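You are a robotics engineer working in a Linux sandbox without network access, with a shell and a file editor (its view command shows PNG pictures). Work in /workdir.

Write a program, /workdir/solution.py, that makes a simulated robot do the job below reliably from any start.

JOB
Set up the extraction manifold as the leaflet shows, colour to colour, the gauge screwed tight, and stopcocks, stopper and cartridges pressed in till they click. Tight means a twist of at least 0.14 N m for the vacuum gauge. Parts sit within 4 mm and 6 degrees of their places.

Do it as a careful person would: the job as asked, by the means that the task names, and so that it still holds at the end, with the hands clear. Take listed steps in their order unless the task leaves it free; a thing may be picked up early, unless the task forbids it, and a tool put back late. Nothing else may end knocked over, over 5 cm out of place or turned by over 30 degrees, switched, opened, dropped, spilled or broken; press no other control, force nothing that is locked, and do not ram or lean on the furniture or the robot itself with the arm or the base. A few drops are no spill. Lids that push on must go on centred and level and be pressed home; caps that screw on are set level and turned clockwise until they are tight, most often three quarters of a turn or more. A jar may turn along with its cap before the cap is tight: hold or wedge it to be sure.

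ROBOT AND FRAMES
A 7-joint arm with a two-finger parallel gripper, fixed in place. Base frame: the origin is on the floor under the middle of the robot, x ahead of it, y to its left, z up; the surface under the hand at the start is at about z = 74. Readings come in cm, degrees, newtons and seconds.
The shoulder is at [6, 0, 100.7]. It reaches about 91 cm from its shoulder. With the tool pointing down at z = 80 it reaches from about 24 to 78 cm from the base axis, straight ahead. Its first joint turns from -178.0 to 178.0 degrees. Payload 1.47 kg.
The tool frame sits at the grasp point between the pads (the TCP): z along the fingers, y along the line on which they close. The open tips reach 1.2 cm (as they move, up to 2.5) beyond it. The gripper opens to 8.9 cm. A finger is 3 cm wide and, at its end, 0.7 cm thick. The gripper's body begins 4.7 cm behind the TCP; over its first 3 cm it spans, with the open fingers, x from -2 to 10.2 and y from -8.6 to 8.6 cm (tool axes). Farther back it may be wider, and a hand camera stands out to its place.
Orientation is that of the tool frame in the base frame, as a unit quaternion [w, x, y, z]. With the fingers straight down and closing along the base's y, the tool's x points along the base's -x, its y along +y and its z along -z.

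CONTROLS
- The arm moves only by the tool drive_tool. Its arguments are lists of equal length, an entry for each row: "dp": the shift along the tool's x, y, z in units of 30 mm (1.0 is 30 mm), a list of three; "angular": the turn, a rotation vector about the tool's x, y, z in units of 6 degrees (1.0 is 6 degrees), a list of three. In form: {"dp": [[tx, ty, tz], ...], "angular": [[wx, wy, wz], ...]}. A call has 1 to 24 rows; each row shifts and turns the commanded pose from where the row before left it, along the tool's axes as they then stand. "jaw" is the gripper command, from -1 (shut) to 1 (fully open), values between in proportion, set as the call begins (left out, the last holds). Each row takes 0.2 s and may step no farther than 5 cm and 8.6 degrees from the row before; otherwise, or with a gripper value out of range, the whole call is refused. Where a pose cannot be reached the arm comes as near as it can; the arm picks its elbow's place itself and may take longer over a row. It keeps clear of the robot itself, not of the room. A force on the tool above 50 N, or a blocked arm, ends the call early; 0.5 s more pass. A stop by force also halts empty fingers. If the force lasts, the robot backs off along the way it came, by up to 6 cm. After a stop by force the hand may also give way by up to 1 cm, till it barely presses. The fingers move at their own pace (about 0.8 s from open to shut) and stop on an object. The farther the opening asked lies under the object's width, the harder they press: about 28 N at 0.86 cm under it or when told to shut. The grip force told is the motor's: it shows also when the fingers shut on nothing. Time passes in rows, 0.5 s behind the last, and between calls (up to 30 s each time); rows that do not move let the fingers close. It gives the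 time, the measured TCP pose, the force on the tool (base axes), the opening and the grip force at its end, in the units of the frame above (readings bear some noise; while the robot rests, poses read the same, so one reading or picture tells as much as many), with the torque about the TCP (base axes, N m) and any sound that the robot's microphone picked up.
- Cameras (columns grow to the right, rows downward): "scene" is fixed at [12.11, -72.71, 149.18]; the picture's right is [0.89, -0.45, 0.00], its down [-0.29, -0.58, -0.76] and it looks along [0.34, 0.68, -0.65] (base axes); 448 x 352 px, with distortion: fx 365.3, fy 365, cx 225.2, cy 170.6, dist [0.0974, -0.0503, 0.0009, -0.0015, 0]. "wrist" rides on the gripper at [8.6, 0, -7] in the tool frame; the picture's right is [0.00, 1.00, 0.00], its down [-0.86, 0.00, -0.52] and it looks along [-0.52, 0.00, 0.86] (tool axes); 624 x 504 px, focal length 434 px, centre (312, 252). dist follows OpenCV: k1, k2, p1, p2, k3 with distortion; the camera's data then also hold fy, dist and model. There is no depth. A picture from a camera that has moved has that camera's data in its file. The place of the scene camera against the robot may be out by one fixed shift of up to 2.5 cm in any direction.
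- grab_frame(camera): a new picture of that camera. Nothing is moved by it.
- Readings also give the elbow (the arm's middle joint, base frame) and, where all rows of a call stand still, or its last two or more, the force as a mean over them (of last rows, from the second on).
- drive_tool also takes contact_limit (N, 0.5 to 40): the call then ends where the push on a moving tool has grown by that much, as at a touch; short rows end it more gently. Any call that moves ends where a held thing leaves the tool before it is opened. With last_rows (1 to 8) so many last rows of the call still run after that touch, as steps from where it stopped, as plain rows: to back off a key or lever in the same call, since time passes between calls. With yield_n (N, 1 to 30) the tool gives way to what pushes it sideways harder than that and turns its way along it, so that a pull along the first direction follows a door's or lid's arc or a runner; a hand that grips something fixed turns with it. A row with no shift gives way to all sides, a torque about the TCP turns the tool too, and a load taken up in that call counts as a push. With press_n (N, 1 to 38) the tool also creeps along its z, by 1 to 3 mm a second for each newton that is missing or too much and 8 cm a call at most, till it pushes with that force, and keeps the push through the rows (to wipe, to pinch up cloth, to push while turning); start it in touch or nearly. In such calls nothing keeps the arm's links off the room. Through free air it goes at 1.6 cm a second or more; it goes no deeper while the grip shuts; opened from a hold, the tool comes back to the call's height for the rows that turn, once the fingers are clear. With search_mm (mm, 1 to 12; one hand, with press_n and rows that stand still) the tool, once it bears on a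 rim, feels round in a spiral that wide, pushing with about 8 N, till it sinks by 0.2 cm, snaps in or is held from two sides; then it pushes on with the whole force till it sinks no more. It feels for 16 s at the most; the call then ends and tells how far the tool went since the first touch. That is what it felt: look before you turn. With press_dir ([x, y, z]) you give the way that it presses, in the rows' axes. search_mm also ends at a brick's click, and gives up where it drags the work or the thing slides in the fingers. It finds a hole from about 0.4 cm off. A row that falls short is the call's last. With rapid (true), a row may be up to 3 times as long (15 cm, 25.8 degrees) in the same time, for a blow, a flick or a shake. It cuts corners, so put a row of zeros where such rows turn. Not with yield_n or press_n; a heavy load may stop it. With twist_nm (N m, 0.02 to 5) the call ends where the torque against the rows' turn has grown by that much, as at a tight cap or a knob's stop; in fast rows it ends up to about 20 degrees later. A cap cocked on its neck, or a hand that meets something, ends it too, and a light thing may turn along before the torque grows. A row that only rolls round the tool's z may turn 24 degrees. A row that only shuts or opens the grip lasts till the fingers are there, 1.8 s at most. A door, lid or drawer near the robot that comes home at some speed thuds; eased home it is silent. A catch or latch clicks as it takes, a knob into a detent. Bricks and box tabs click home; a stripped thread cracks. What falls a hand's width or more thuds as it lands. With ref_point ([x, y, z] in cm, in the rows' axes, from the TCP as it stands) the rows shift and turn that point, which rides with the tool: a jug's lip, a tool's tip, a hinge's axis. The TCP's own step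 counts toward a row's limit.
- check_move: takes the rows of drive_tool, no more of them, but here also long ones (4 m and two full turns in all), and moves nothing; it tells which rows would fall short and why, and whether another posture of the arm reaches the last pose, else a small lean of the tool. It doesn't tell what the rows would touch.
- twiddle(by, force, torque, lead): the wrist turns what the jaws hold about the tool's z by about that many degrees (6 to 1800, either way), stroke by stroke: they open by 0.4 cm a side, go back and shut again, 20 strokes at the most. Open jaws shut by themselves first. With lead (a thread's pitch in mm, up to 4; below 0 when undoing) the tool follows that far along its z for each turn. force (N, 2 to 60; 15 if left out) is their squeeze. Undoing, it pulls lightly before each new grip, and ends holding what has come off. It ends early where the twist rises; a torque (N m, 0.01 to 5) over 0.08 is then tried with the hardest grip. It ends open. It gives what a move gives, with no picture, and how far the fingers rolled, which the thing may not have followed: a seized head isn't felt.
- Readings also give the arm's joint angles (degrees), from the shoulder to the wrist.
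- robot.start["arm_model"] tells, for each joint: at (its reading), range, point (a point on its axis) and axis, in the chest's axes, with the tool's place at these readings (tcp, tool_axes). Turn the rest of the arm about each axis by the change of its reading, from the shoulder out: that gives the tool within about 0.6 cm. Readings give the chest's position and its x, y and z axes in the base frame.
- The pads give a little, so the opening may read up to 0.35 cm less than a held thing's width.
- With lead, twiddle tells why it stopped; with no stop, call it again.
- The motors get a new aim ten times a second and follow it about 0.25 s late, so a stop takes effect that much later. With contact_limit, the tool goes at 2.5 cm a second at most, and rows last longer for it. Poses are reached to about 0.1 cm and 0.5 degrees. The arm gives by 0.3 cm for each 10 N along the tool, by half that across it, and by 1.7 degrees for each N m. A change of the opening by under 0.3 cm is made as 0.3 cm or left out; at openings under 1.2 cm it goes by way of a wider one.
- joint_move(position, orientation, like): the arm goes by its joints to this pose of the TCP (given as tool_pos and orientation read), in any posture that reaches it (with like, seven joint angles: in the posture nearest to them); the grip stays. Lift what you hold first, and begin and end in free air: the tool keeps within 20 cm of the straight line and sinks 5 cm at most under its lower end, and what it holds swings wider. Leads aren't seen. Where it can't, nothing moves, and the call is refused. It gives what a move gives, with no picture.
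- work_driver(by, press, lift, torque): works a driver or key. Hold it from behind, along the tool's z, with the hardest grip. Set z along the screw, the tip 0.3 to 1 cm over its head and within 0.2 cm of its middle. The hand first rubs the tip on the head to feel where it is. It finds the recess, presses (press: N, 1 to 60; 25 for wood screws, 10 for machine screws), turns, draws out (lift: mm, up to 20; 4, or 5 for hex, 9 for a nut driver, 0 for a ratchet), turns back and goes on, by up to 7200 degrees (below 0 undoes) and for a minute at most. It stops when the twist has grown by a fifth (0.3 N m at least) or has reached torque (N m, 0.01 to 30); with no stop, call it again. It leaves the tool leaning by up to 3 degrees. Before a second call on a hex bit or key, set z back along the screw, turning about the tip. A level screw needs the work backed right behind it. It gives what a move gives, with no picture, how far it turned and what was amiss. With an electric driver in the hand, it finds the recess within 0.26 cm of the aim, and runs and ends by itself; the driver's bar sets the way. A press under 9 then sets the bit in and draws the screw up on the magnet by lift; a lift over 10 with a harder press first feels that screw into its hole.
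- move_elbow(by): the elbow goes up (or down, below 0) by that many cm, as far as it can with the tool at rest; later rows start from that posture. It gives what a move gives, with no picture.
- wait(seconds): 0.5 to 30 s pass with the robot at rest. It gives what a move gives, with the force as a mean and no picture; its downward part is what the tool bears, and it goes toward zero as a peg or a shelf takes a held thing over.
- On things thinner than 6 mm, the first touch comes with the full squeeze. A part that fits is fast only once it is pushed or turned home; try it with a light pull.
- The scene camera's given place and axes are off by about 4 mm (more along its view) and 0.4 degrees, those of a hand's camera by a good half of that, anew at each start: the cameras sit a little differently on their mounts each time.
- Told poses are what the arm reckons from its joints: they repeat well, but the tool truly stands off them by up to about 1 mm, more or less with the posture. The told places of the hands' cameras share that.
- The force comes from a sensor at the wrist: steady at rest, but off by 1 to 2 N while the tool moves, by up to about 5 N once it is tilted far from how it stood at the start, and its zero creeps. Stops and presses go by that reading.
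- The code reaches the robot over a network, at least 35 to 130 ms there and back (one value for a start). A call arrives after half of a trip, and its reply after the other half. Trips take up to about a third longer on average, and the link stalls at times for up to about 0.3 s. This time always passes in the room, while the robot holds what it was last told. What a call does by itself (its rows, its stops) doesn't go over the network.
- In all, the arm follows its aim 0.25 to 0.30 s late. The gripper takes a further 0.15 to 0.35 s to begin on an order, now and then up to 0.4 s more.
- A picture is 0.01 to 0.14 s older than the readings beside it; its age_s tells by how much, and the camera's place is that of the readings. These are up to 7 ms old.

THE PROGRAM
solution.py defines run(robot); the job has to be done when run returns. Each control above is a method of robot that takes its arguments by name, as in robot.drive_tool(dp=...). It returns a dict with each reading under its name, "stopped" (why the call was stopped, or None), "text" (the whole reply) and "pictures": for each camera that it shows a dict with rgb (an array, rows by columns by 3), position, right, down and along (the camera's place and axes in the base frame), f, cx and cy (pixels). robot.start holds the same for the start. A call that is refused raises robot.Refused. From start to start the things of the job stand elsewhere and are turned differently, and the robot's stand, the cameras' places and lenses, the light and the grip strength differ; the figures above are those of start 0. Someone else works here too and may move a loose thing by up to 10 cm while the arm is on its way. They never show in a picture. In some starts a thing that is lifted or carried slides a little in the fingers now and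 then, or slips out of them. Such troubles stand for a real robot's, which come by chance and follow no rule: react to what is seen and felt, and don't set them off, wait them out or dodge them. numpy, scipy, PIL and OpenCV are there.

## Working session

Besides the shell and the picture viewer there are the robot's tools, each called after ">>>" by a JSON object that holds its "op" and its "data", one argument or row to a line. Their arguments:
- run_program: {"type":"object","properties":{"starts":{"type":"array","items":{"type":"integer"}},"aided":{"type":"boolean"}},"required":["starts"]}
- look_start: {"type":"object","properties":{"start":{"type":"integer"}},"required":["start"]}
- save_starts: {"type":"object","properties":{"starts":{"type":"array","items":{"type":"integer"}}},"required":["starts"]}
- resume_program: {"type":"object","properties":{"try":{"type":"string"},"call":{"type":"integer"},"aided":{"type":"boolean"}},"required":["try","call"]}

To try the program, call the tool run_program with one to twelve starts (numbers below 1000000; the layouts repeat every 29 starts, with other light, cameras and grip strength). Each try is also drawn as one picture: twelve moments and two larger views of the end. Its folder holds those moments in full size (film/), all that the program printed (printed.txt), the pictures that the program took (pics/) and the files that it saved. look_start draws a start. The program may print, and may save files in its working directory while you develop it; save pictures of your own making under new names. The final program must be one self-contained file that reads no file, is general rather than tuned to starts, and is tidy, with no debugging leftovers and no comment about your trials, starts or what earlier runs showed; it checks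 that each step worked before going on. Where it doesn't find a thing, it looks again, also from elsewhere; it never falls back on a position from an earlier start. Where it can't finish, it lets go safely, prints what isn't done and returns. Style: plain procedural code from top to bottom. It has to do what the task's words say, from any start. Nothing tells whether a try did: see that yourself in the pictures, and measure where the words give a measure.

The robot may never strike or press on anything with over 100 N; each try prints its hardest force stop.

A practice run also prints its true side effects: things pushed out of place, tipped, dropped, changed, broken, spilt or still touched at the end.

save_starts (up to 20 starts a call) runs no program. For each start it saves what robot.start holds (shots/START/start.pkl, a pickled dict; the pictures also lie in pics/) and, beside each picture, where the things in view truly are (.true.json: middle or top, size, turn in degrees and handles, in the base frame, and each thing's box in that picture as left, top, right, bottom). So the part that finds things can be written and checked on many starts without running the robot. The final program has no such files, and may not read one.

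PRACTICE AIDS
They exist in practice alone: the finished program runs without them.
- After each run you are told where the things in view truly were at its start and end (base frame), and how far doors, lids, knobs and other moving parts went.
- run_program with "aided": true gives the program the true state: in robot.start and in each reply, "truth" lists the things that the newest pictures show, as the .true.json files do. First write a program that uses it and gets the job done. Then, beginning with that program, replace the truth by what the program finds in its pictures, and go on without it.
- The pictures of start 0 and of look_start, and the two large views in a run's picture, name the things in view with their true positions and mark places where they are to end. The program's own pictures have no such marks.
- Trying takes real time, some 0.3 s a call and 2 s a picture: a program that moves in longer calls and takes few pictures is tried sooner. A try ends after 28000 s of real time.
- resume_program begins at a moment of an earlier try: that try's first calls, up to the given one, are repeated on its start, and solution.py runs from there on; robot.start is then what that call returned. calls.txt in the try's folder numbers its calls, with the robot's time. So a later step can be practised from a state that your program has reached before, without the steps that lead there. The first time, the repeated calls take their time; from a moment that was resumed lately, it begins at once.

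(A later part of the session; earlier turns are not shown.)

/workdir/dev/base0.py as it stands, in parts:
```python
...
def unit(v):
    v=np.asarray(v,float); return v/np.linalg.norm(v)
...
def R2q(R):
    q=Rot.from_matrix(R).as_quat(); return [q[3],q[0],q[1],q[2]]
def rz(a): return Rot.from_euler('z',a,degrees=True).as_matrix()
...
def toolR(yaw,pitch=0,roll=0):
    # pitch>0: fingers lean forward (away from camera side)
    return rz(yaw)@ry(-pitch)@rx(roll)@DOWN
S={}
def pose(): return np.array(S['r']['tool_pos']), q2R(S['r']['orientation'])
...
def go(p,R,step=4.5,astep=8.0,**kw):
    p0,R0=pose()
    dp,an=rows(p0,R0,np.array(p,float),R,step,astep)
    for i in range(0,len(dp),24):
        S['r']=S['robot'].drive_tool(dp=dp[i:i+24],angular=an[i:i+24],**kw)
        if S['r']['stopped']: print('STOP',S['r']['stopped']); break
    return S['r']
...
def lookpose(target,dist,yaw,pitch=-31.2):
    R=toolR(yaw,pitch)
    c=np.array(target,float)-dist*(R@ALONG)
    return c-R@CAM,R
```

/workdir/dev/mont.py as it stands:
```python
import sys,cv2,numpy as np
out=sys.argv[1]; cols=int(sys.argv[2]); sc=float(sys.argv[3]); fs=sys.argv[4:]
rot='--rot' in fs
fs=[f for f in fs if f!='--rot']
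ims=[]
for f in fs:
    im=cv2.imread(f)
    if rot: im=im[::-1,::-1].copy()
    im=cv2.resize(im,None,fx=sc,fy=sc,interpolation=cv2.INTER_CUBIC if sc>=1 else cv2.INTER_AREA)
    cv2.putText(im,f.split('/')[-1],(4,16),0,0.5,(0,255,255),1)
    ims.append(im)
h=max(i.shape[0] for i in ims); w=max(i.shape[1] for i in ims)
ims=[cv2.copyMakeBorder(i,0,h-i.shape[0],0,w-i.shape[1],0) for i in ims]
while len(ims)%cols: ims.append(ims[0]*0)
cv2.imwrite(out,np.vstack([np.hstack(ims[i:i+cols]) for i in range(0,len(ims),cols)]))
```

View /workdir/v/a.png

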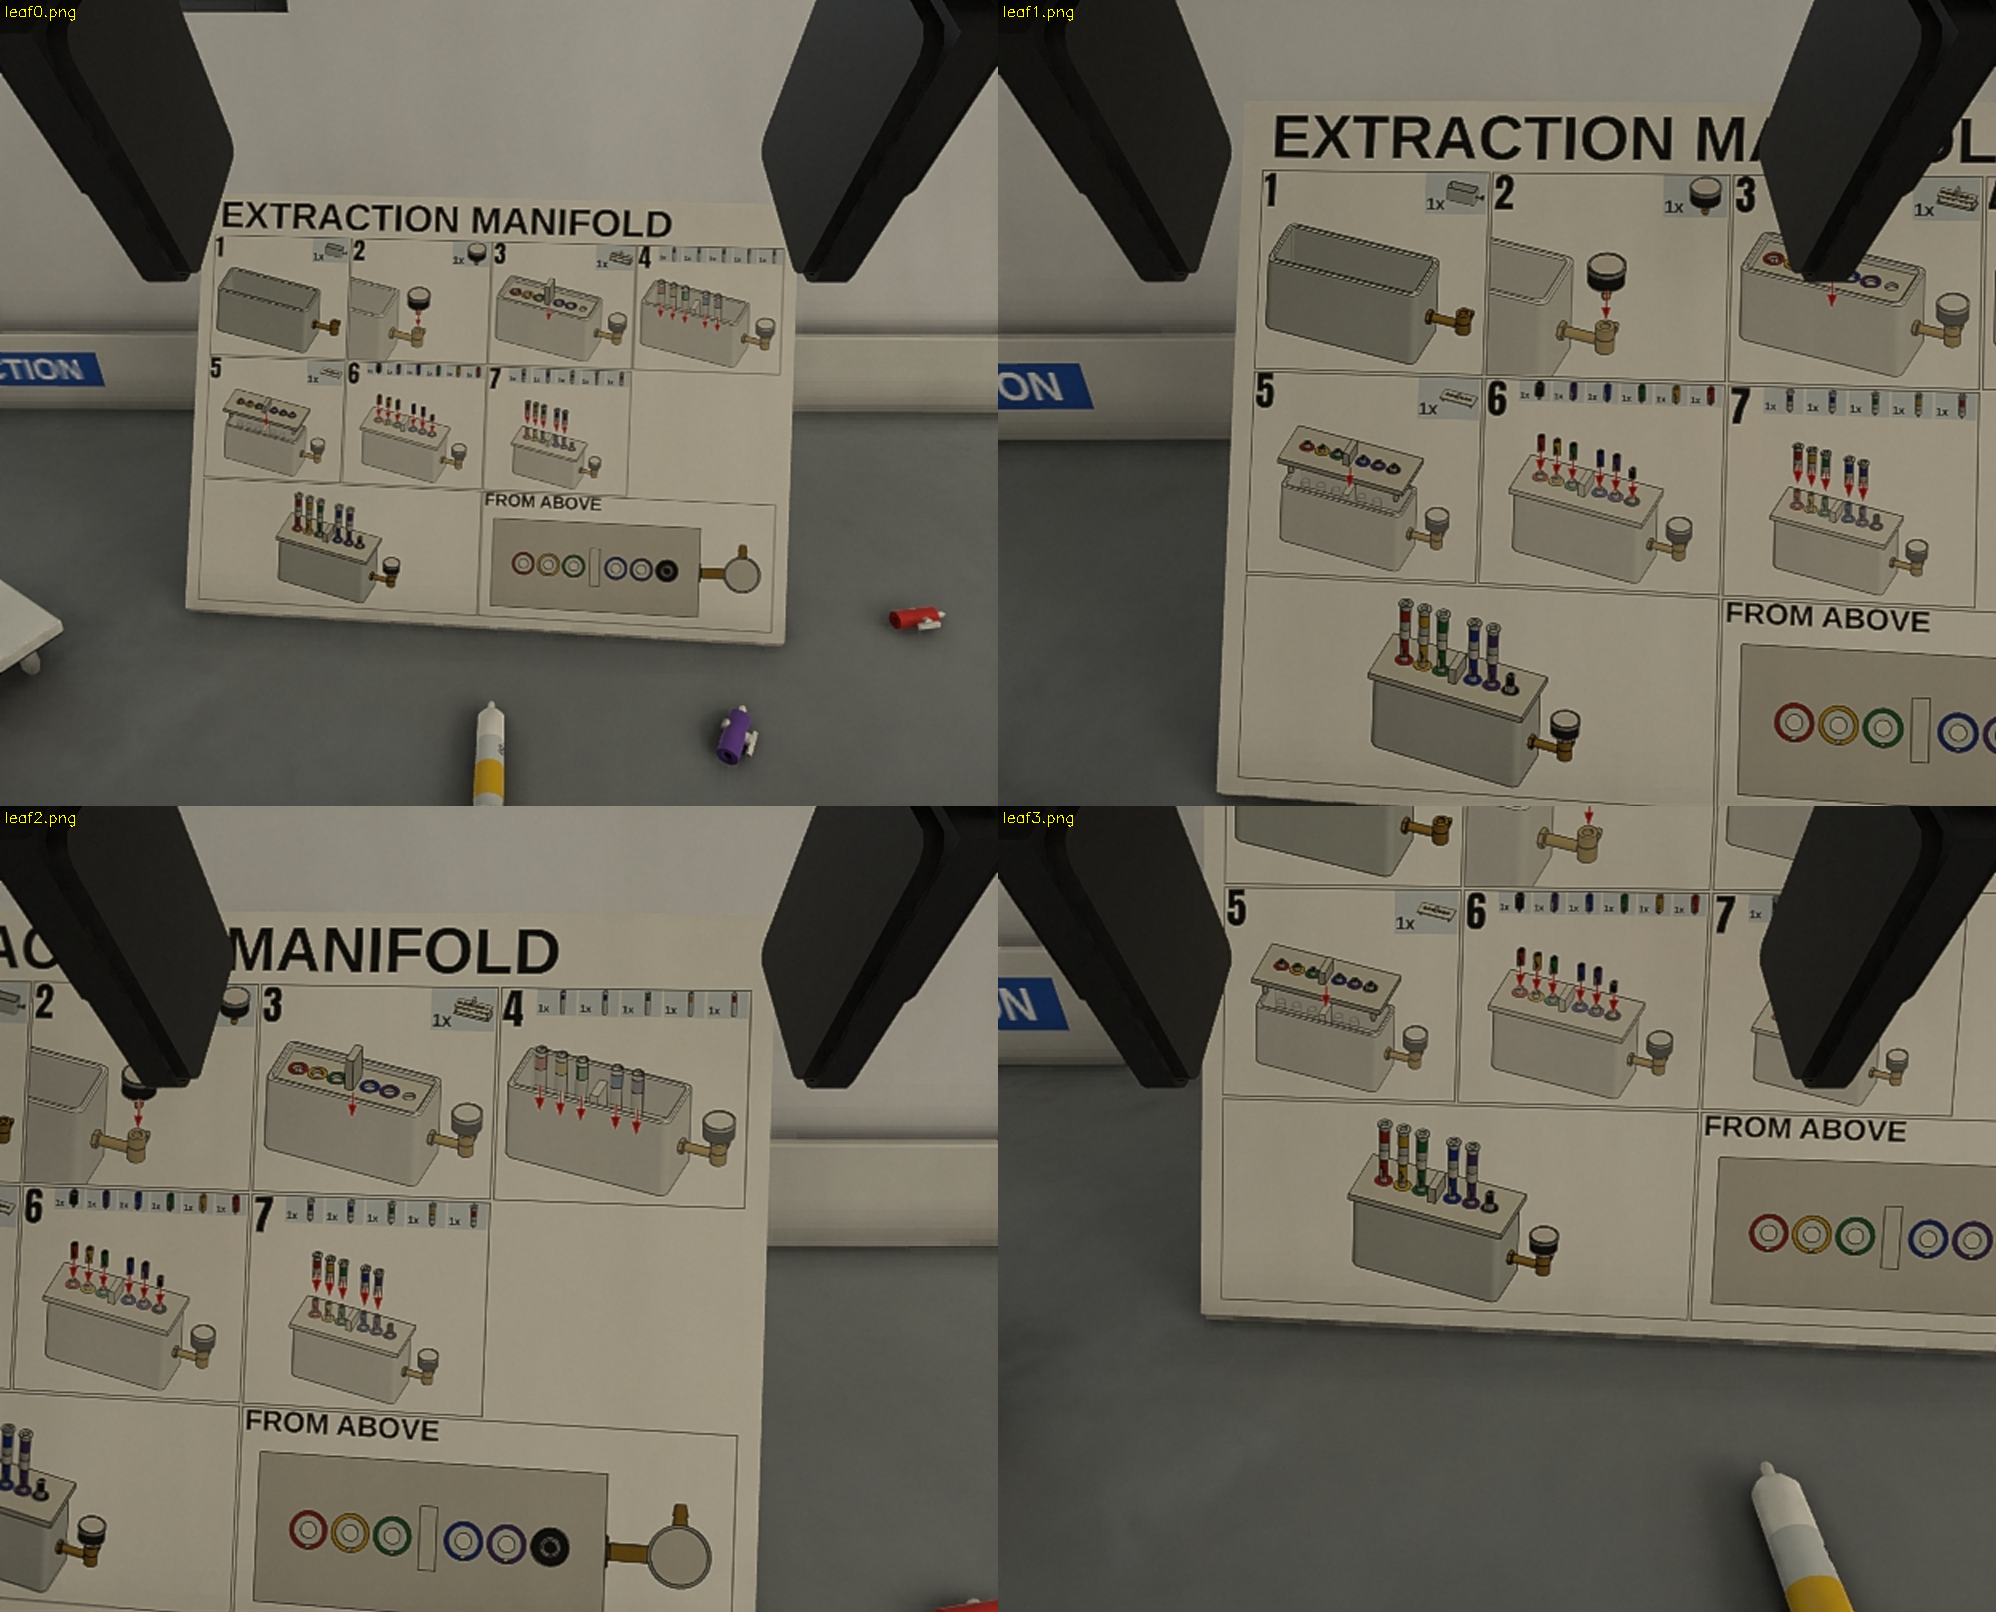

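View /workdir/v/b.png

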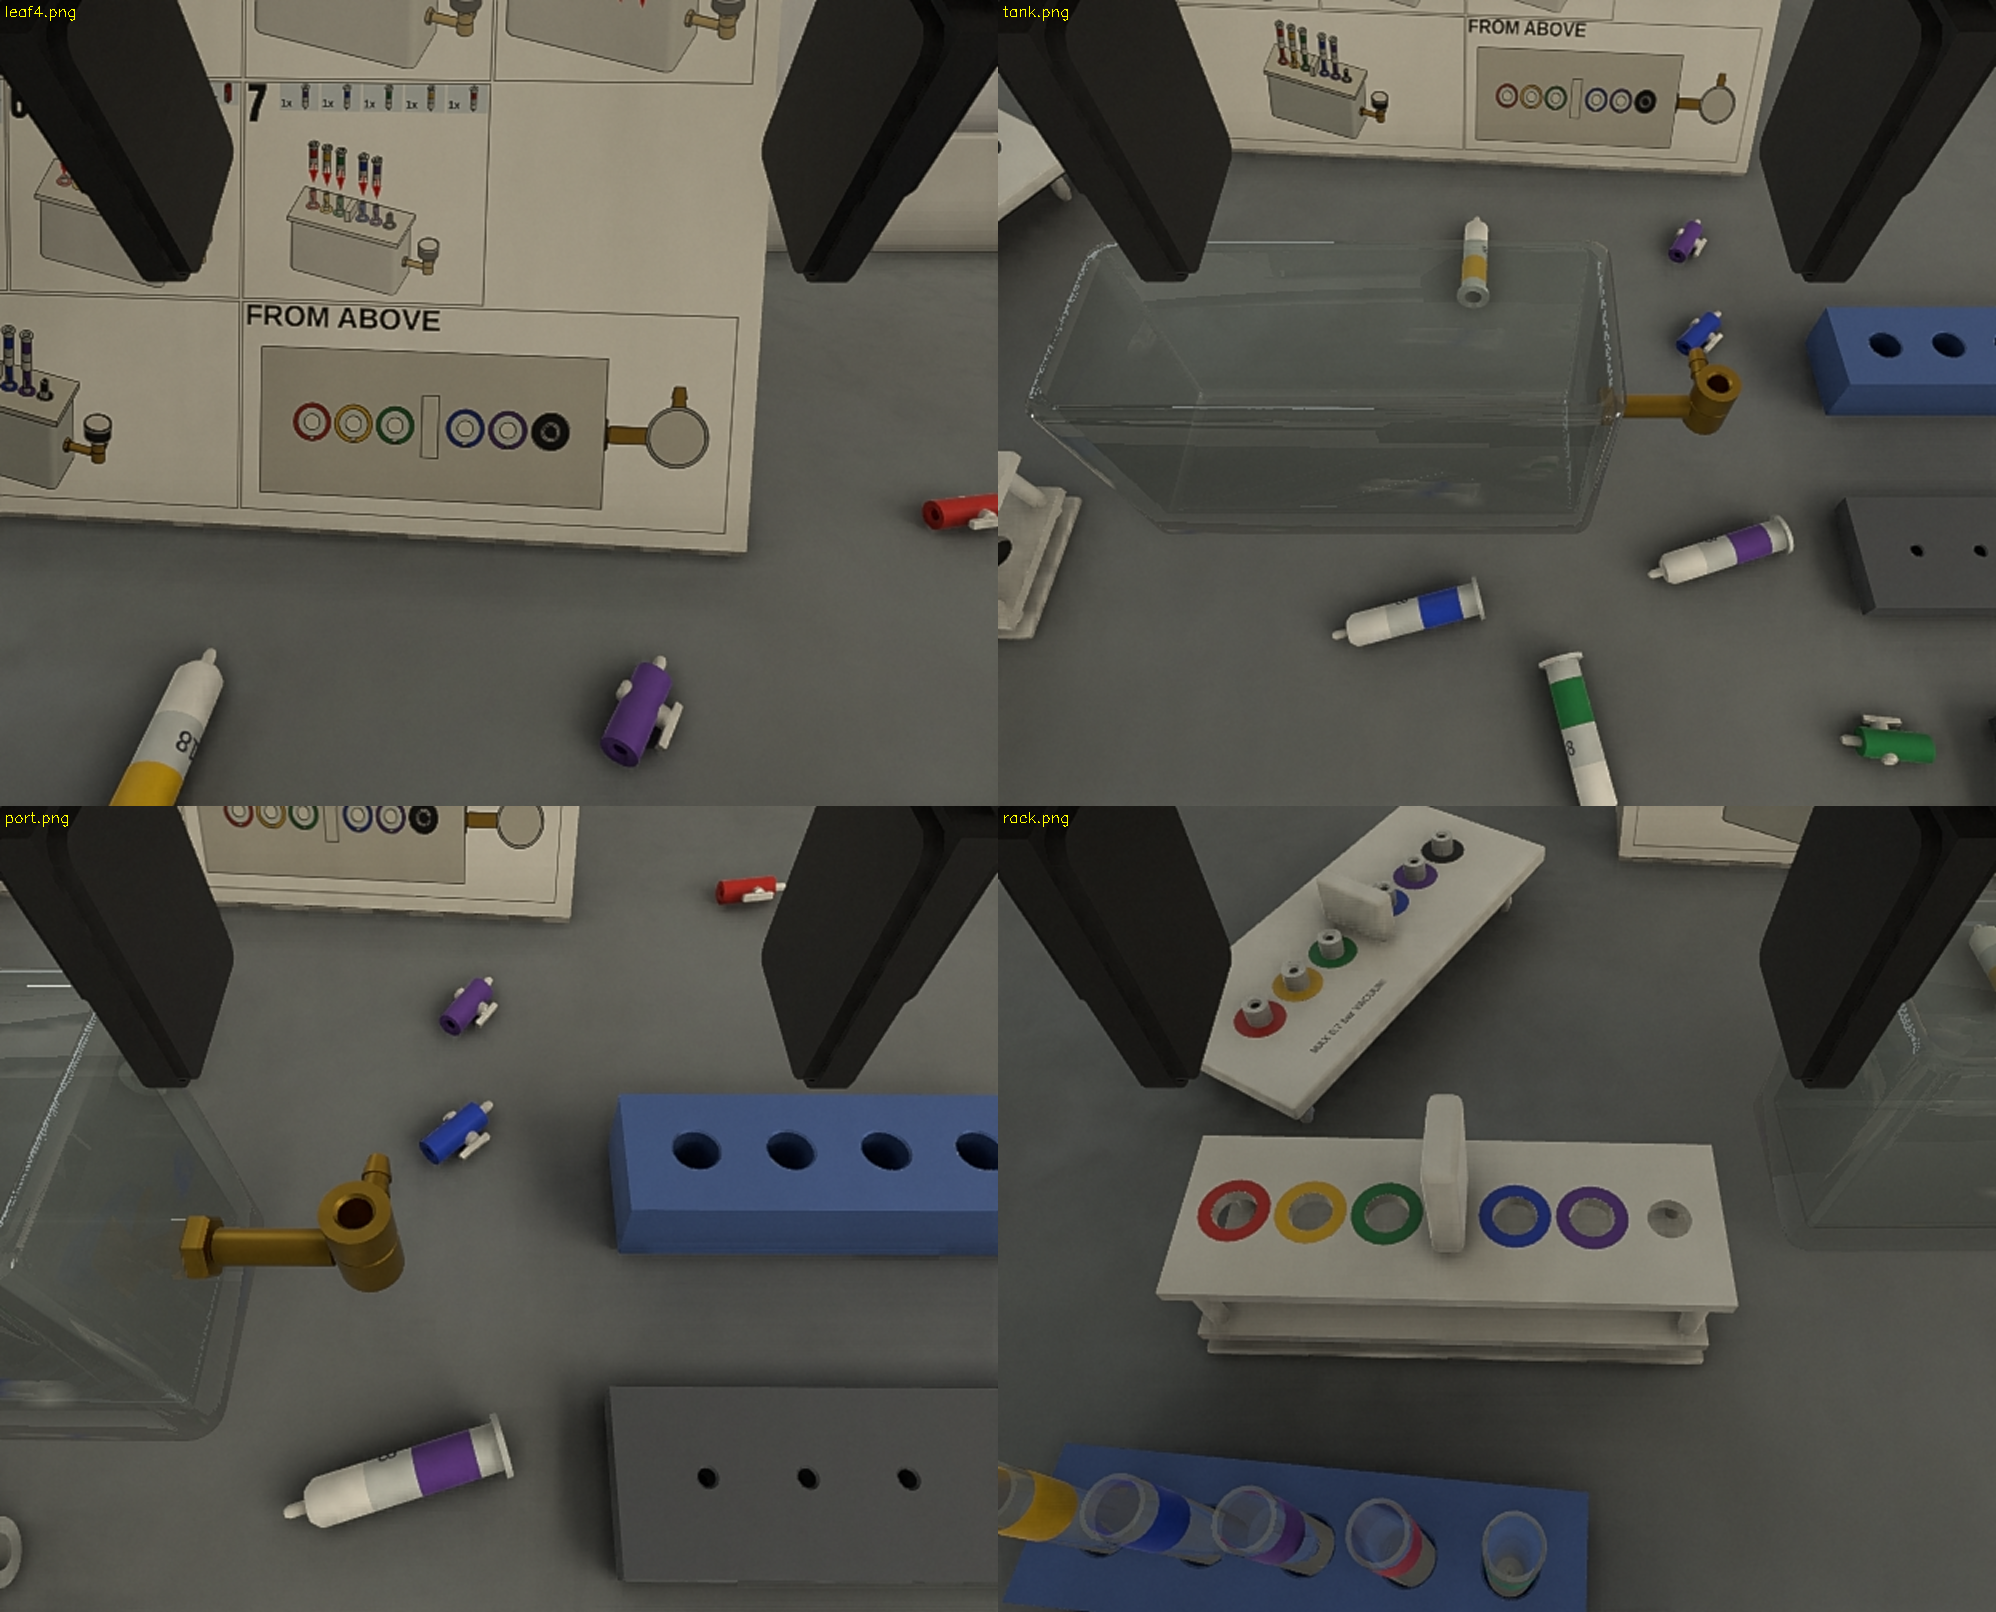

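View /workdir/v/c.png

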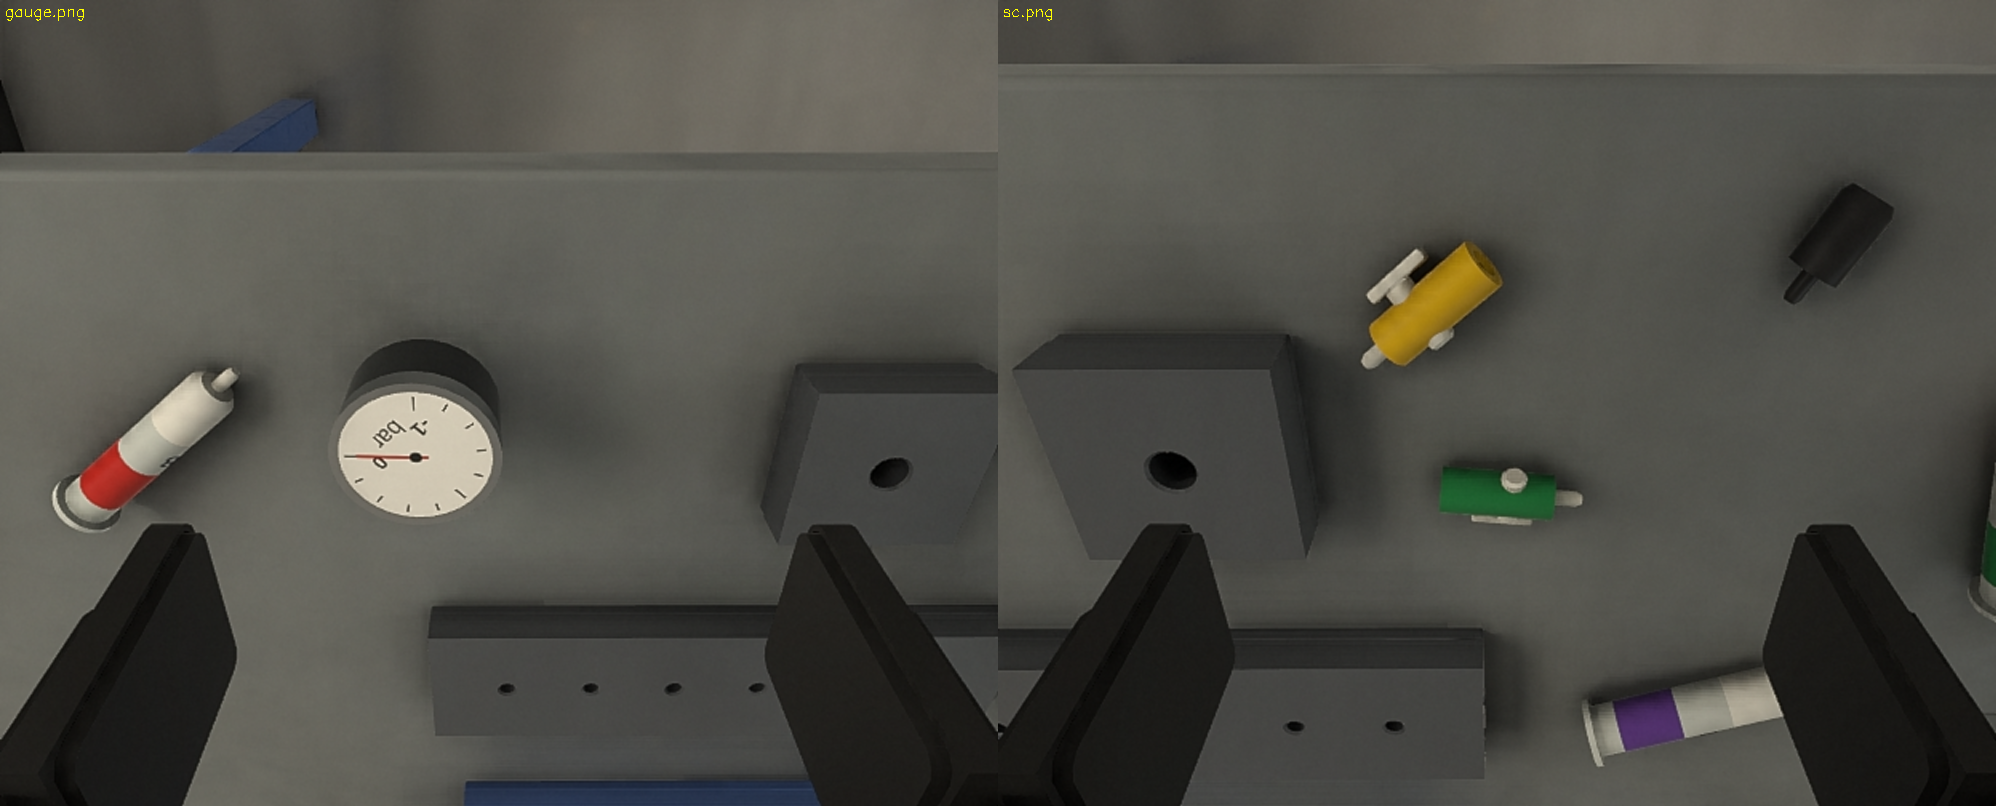

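```bash
cd /workdir
cat > dev/kin0.py <<'EOF'
ARM={}
def arm_setup(start):
    m=start['arm_model']; c=np.array(start['chest position'])
    ARM.update(at=np.radians(m['at']),lim=np.radians(m['range']),pt=np.array(m['point'])+c,ax=np.array([unit(a) for a in m['axis']]),tcp=np.array(m['tcp'])+c,R=np.array(m['tool_axes']).T)
    ARM['K']=np.array([[[0,-a[2],a[1]],[a[2],0,-a[0]],[-a[1],a[0],0]] for a in ARM['ax']]); ARM['K2']=ARM['K']@ARM['K']
def fk(q):
    d=q-ARM['at']
    E=np.eye(3)+np.sin(d)[:,None,None]*ARM['K']+(1-np.cos(d))[:,None,None]*ARM['K2']
    R=np.eye(3);t=np.zeros(3);P=np.empty((7,3));A=np.empty((7,3))
    for i in range(7):
        P[i]=R@ARM['pt'][i]+t;A[i]=R@ARM['ax'][i]
        R=R@E[i];t=P[i]-R@ARM['pt'][i]
    return R@ARM['tcp']+t,R@ARM['R'],P,A
def ik(p,R,q0,it=60,pull=0.3):
    q=q0.copy();lo=ARM['lim'][:,0]+0.05;hi=ARM['lim'][:,1]-0.05
    for k in range(it):
        t,Rt,P,A=fk(q)
        e=np.r_[(p-t)/30,cv2.Rodrigues(R@Rt.T)[0].ravel()]
        J=np.vstack([np.cross(A,t-P).T/30,A.T])
        Ji=J.T@np.linalg.inv(J@J.T+1e-4*np.eye(6))
        z=np.zeros(7);z[2]=-pull*q[2] if k<it-15 else 0
        dq=Ji@e+z-Ji@(J@z)
        if np.abs(dq).max()<1e-3: break
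        q=np.clip(q+dq*min(1,0.4/np.abs(dq).max()),lo,hi)
    t,Rt,P,A=fk(q)
    return q,np.linalg.norm(p-t)+30*np.linalg.norm(cv2.Rodrigues(R@Rt.T)[0])
def posture(p,R):
    az=np.arctan2(p[1],p[0]-6);best=None
    for j7 in (0,2,-2):
        q,e=ik(p,R,np.array([az,0.1,0,1.4,0,1.3,j7]))
        c=e*10+abs(q[2])+0.3*abs(q[4])+0.2*abs(q[6])
        if best is None or c<best[0]: best=(c,q,e)
    return best[1],best[2]
def jmove(p,R):
    q,e=posture(np.array(p,float),R)
    try:
        S['r']=S['robot'].joint_move(position=[float(x) for x in p],orientation=[float(x) for x in R2q(R)],like=np.degrees(q).tolist())
    except S['robot'].Refused as ex:
        print('refused',ex,np.degrees(q).round(),e); return None
    r=S['r']; t=fk(np.radians(r['joint angles']))[0]
    print('jm',np.round(p,2),r['tool_pos'],np.round(t,2),np.degrees(q).round(),r['joint angles'],round(e,2),r['t'],r['stopped'])
    return r
def jaw(g):
    S['r']=S['robot'].drive_tool(dp=[[0,0,0]],angular=[[0,0,0]],jaw=float(g/8.9*2-1)); return S['r']
def snap(name,cam='wrist'):
    r=S['robot'].grab_frame(camera=cam)
    r['state']=S['r']
    pickle.dump({k:v for k,v in r.items()},open(name+'.pkl','wb'))
    cv2.imwrite(name+'.png',r['pictures'][cam]['rgb'][:,:,::-1])
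    return r
def still(t=0.5):
    S['r']=S['robot'].wait(seconds=t); return S['r']
EOF
cat dev/base0.py dev/kin0.py > solution.py; cat >> solution.py <<'EOF'
def run(robot):
    S['robot']=robot; S['r']=robot.start; arm_setup(robot.start)
    sc=robot.start['pictures']['scene']
    c=sc['position']+42*sc['along']+8*sc['down']
    jmove([40,-10,112],toolR(170))
    # gripper seen from scene camera: z along picture's down
    z=sc['down']
    Rs=np.array([sc['right'],np.cross(z,sc['right']),z]).T
    Rf=np.array([sc['along'],np.cross(z,sc['along']),z]).T
    for n,R in (('side',Rs),('front',Rf),('back',Rf@rz(180))):
        if jmove(c,R) is None: continue
        for g in (8.9,3,0):
            r=jaw(g); still(); print(g,r['finger_gap'],r['t']); snap(f'g_{n}_{g}','scene')
    jmove([50,-45,100],toolR(140))
    jmove([55,-45,85],toolR(140))
    for g in (8.9,6,4,2,1.2,0):
        r=jaw(g); still(); print(g,r['finger_gap'],r['t']); snap(f'f_{g}')
    jaw(8.9)
    jmove([50,-35,100],toolR(140))
    views=[('hold',[50,-18,76],30,y,pi) for y,pi in ((180,0),(90,0),(270,0),(20,0),(180,30))]
    views+=[('tank',[57,10,80],34,y,pi) for y,pi in ((180,0),(90,0),(270,0),(20,0),(180,30),(20,20))]
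    views+=[('port',[57,-6,82],19,y,pi) for y,pi in ((180,0),(90,0),(20,25),(90,25))]
    views+=[('rack',[51,44.6,81],26,y,pi) for y,pi in ((180,0),(90,0),(270,0),(0,0),(180,30),(270,25))]
    views+=[('lid',[71,50.6,78],26,y,pi) for y,pi in ((60,15),(0,15),(90,20),(215,40))]
    views+=[('tubes',[39.5,49,81],24,y,pi) for y,pi in ((180,0),(90,0),(270,0),(0,25))]
    for i,(n,t,d,y,pi) in enumerate(views):
        p,R=lookpose(t,d,y,pi)
        p0,R0=pose()
        if p0[2]<100: go([p0[0],p0[1],100],R0)
        if jmove([p[0],p[1],max(p[2],100)],R) is None: continue
        if p[2]<100: go(p,R)
        still()
        snap(f'{n}{i}')
EOF
```

```text
(no output)
```

>>> {"op": "run_program", "data": {
  "starts": [0]
}}

```text
start 0: the program ran to its end; ended at 204 s after 165 calls; force stops 0; side effects: none; picture: runs/004_start0/film.png
truly, at the start (base frame, cm): collection rack middle [51.0, 44.6, 79.6], turned -91.0 degrees; manifold lid middle [71.1, 50.6, 77.3], turned -31.0 degrees; red collection tube middle [39.2, 45.8, 79.5], turned -95.0 degrees; yellow collection tube middle [40.1, 55.9, 79.5], turned -95.0 degrees; green collection tube middle [38.9, 42.4, 79.5], turned -95.0 degrees; blue collection tube middle [39.8, 52.5, 79.5], turned -95.0 degrees; purple collection tube middle [39.5, 49.2, 79.5], turned -95.0 degrees; red stopcock middle [82.5, -18.0, 74.7], turned 9.0 degrees; red extraction cartridge middle [39.9, -37.4, 74.9], turned 130.0 degrees; yellow stopcock middle [36.8, -9.0, 74.5], turned -139.0 degrees; yellow extraction cartridge middle [71.7, 12.3, 74.9], turned -1.0 degrees; green stopcock middle [42.4, -6.8, 74.5], turned -6.0 degrees; green extraction cartridge middle [42.2, 7.0, 74.9], turned -167.0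 degrees; blue stopcock middle [65.6, -2.2, 74.5], turned -133.0 degrees; blue extraction cartridge middle [47.9, 15.3, 74.9], turned 104.0 degrees; purple stopcock middle [73.5, -2.4, 74.5], turned -120.0 degrees
truly, at the end (base frame, cm): collection rack middle [51.0, 44.6, 79.6], turned -91.0 degrees; manifold lid middle [71.1, 50.6, 77.3], turned -31.0 degrees; red collection tube middle [39.2, 45.8, 79.5], turned -95.0 degrees; yellow collection tube middle [40.1, 55.9, 79.5], turned -95.0 degrees; green collection tube middle [38.9, 42.4, 79.5], turned -95.0 degrees; blue collection tube middle [39.8, 52.5, 79.5], turned -95.0 degrees; purple collection tube middle [39.5, 49.2, 79.5], turned -95.0 degrees; red stopcock middle [82.5, -18.0, 74.7], turned 9.0 degrees; red extraction cartridge middle [39.9, -37.4, 74.9], turned 130.0 degrees; yellow stopcock middle [36.8, -9.0, 74.5], turned -139.0 degrees; yellow extraction cartridge middle [71.7, 12.3, 74.9], turned -1.0 degrees; green stopcock middle [42.4, -6.8, 74.5], turned -6.0 degrees; green extraction cartridge middle [42.2, 7.0, 74.9], turned -167.0 degrees; blue stopcock middle [65.6, -2.2, 74.5], turned -133.0 degrees; blue extraction cartridge middle [47.9, 15.3, 74.9], turned 104.0 degrees; purple stopcock middle [73.5, -2.4, 74.5], turned -120.0 degrees
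0 114.8 None
jm [ 57.    -7.24 100.  ] [56.95, -7.26, 100.03] [ 56.98  -7.28 100.03] [ -8.   8.  -0. 102.   0.  70.  82.] [-5.1, 7.5, -3.2, 102.4, 0.4, 70.0, 81.7] 0.0 120.8 None
jm [ 52.27  -7.72 100.  ] [52.24, -7.71, 100.02] [ 52.27  -7.73 100.08] [-14. -15.  -0. 134.  21.  41. 132.] [-14.2, -15.1, 0.1, 134.6, 21.1, 41.1, 132.6] 0.0 125.9 None
jm [ 57.   -11.04 100.  ] [56.96, -11.01, 100.03] [ 56.94 -11.01 100.06] [-22.  16.  -0.  93.  23.  82.  62.] [-22.1, 15.3, -0.3, 93.4, 23.3, 81.8, 62.2] 0.0 131.9 None
jm [ 55.87  44.6  100.  ] [55.82, 44.63, 100.0] [55.76 44.66 99.92] [42. 47. -0. 42.  0. 90. 42.] [41.6, 47.1, 0.8, 42.8, -0.7, 90.1, 42.2] 0.0 137.7 None
jm [ 51.    39.73 100.  ] [50.97, 39.73, 100.0] [50.96 39.75 99.98] [ 42.  25.  -0.  78.   0.  77. 131.] [42.3, 25.2, -1.2, 78.1, 0.7, 76.5, 131.0] 0.0 145.0 None
jm [ 51.    49.47 100.  ] [50.96, 49.51, 99.94] [50.94 49.49 99.97] [ 48.  47.   0.  42.  -0.  90. -42.] [46.1, 47.2, 4.0, 42.6, -3.0, 90.3, -40.9] 0.0 153.7 None
jm [ 46.13  44.6  100.  ] [46.09, 44.59, 99.93] [46.09 44.6  99.99] [  48.   25.    0.   78.   -0.   77. -132.] [45.6, 25.2, 3.2, 78.1, -1.3, 76.6, -131.1] 0.0 160.8 None
refused it found no way there; nothing moved [ 30.  68.  10.  13.   7. 124.  40.] 16.000456496030733
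refused it found no way there; nothing moved [ 58.  65. -10.  17.  -5. 118. -40.] 13.082154490510625
jm [ 66.68  43.11 100.  ] [66.67, 43.09, 100.0] [66.64 43.08 99.89] [ 33.  60.   3.  24.   4.  82. 154.] [33.4, 60.3, -0.9, 23.6, 7.7, 82.8, 152.8] 0.05 173.8 None
refused it found no way there; nothing moved [  49.   51.   -9.   43.   -2.   76. -136.] 3.6736559147023677
refused it found no way there; nothing moved [ 24.  64.  14.  19.   3.  88. 120.] 4.4016456662980445
refused it found no way there; nothing moved [ 37.  60.   1.  34.   0. 117.   3.] 45.05729065591614
jm [ 43.33  49.   100.  ] [43.39, 49.01, 100.04] [ 43.34  49.01 100.06] [53. 29. -0. 72.  0. 79. 53.] [51.4, 29.2, 1.8, 71.9, -0.8, 78.8, 53.2] 0.0 182.9 None
jm [ 39.5   45.17 100.  ] [39.56, 45.17, 100.01] [39.57 45.13 99.99] [ 54.  17.  -0.  90.   0.  73. 143.] [53.4, 17.1, -0.1, 89.7, 0.1, 73.2, 143.6] 0.0 188.9 None
jm [ 39.5   52.83 100.  ] [39.52, 52.76, 100.02] [39.55 52.71 99.95] [ 57.  32.   0.  68.  -0.  80. -32.] [55.6, 31.8, 3.0, 68.0, -1.8, 80.4, -31.4] 0.0 196.5 None
jm [ 30.31  49.   100.  ] [30.34, 49.03, 100.05] [ 30.23  49.03 100.02] [ 72.   8.   0. 107. -28.  61. -95.] [71.8, 7.7, 0.6, 106.4, -27.6, 61.0, -95.3] 0.0 202.0 None
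```

```bash
cd /workdir; R=runs/004_start0; head -30 $R/printed.txt | cut -c1-200; ls $R/*.png | tr '\n' ' '; python3 dev/mont.py v/a.png 3 1.4 $R/g_*_{8.9,3,0}.png; python3 dev/mont.py v/b.png 3 1 $R/f_*.png
```

```text
jm [ 40 -10 112] [40.07, -10.02, 112.0] [ 40.04 -10.02 112.02] [-16. -23.  -0. 114.  -0.  89.  -6.] [-14.8, -22.9, -1.2, 114.2, -0.5, 88.6, -5.9] 0.0 3.4 None
jm [ 24.12 -48.73 115.89] [24.09, -48.71, 115.86] [ 24.08 -48.71 115.82] [-57.  -9.   0. 108. -38.  65. -18.] [-57.4, -9.1, 0.8, 107.4, -38.0, 64.7, -18.4] 0.0 5.2 None
8.9 8.88 6.1
3 2.95 8.7
0 0.0 11.4
jm [ 24.12 -48.73 115.89] [24.14, -48.72, 115.91] [ 24.1  -48.73 115.91] [ -57.   -9.    0.  108.  -38.   65. -108.] [-50.7, -9.2, -5.1, 107.4, -39.6, 65.2, -107.6] 0.0 15.2 None
8.9 8.88 17.0
3 3.0 19.9
0 0.0 22.5
jm [ 24.12 -48.73 115.89] [24.13, -48.77, 115.91] [ 24.07 -48.8  115.96] [-57.  -9.   0. 108. -38.  65.  72.] [-58.2, -9.3, 1.4, 107.6, -38.0, 64.1, 71.4] 0.0 28.1 None
8.9 8.88 29.9
3 3.0 32.8
0 0.0 35.2
jm [ 50 -45 100] [50.06, -44.95, 99.94] [ 50.03 -44.96  99.91] [-46.  33.   0.  66.  -0.  81.  -6.] [-45.3, 32.8, -0.3, 66.5, -0.1, 80.7, -5.5] 0.0 38.8 None
jm [ 55 -45  85] [55.04, -45.03, 85.1] [ 55.09 -44.99  85.12] [-43.  46.   0.  70.  -0.  65.  -2.] [-42.3, 45.9, -0.3, 69.2, 0.2, 64.9, -2.5] 0.0 40.0 None
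8.9 8.88 41.8
6 6.0 44.5
4 4.0 46.9
2 2.0 49.4
1.2 1.2 51.8
0 0.0 54.5
jm [ 50 -35 100] [50.01, -35.02, 100.05] [ 49.98 -34.98  99.99] [-38.  17.  -0.  90.   0.  73.   1.] [-38.3, 16.9, -0.2, 90.0, 0.0, 73.0, 1.6] 0.0 58.9 None
jm [ 56.94 -18.   100.  ] [56.97, -18.0, 99.99] [ 56.96 -17.97  99.94] [-20.  13.   0.  96.  -0.  72. -19.] [-19.5, 12.6, 0.2, 95.9, -0.3, 71.5, -19.3] 0.0 60.1 None
jm [ 50.   -24.94 100.  ] [49.93, -24.97, 100.0] [ 49.98 -24.94 100.02] [-30.   6.   0. 105.  -0.  70.  60.] [-26.6, 5.6, -3.0, 104.8, 0.1, 69.4, 60.3] 0.0 65.9 None
jm [ 50.   -11.06 100.  ] [50.03, -11.05, 99.96] [ 50.   -11.03  99.92] [ -14.   -4.    0.  116.    0.   68. -104.] [-17.8, -4.2, 3.7, 116.3, 0.1, 67.8, -104.4] 0.0 73.2 None
jm [ 43.48 -20.37 100.  ] [43.49, -20.39, 100.04] [ 43.5  -20.33 100.04] [-29.  -9.   0. 122.   0.  68. 131.] [-28.5, -9.5, 0.1, 121.7, -0.1, 67.6, 131.5] 0.0 82.0 None
refused it found no way there; nothing moved [-12.  60. -10.  24.   0. 125. -20.] 7.094918087832968
jm [ 66.01  10.   102.08] [66.0, 10.0, 102.11] [ 65.96   9.97 102.09] [ 9. 28.  0. 71. -0. 81. 10.] [9.2, 27.7, 0.4, 70.8, -0.3, 81.7, 9.5] 0.0 89.5 None
jm [ 57.     0.99 102.08] [56.95, 1.0, 102.09] [ 56.94   0.92 102.09] [  1.   6.  -0. 101.   0.  73.  91.] [5.2, 6.2, -4.5, 100.6, 0.7, 73.3, 90.7] 0.0 93.2 None
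jm [ 57.    19.01 102.08] [57.0, 19.05, 102.07] [ 56.93  19.07 102.07] [ 20.  13.   0.  92.  -0.  75. -70.] [18.7, 13.0, 2.2, 91.9, -0.8, 75.1, -68.8] 0.0 98.3 None
runs/004_start0/f_0.png runs/004_start0/f_1.2.png runs/004_start0/f_2.png runs/004_start0/f_4.png runs/004_start0/f_6.png runs/004_start0/f_8.9.png runs/004_start0/film.png runs/004_start0/g_back_0.png runs/004_start0/g_back_3.png runs/004_start0/g_back_8.9.png runs/004_start0/g_front_0.png runs/004_start0/g_front_3.png runs/004_start0/g_front_8.9.png runs/004_start0/g_side_0.png runs/004_start0/g_side_3.png runs/004_start0/g_side_8.9.png runs/004_start0/hold0.png runs/004_start0/hold1.png runs/004_start0/hold2.png runs/004_start0/hold3.png runs/004_start0/lid21.png runs/004_start0/port11.png runs/004_start0/port12.png runs/004_start0/port13.png runs/004_start0/port14.png runs/004_start0/rack15.png runs/004_start0/rack16.png runs/004_start0/rack17.png runs/004_start0/rack18.png runs/004_start0/tank10.png runs/004_start0/tank5.png runs/004_start0/tank6.png runs/004_start0/tank7.png runs/004_start0/tank8.png runs/004_start0/tubes25.png runs/004_start0/tubes26.png runs/004_start0/tubes27.png runs/004_start0/tubes28.png 
```

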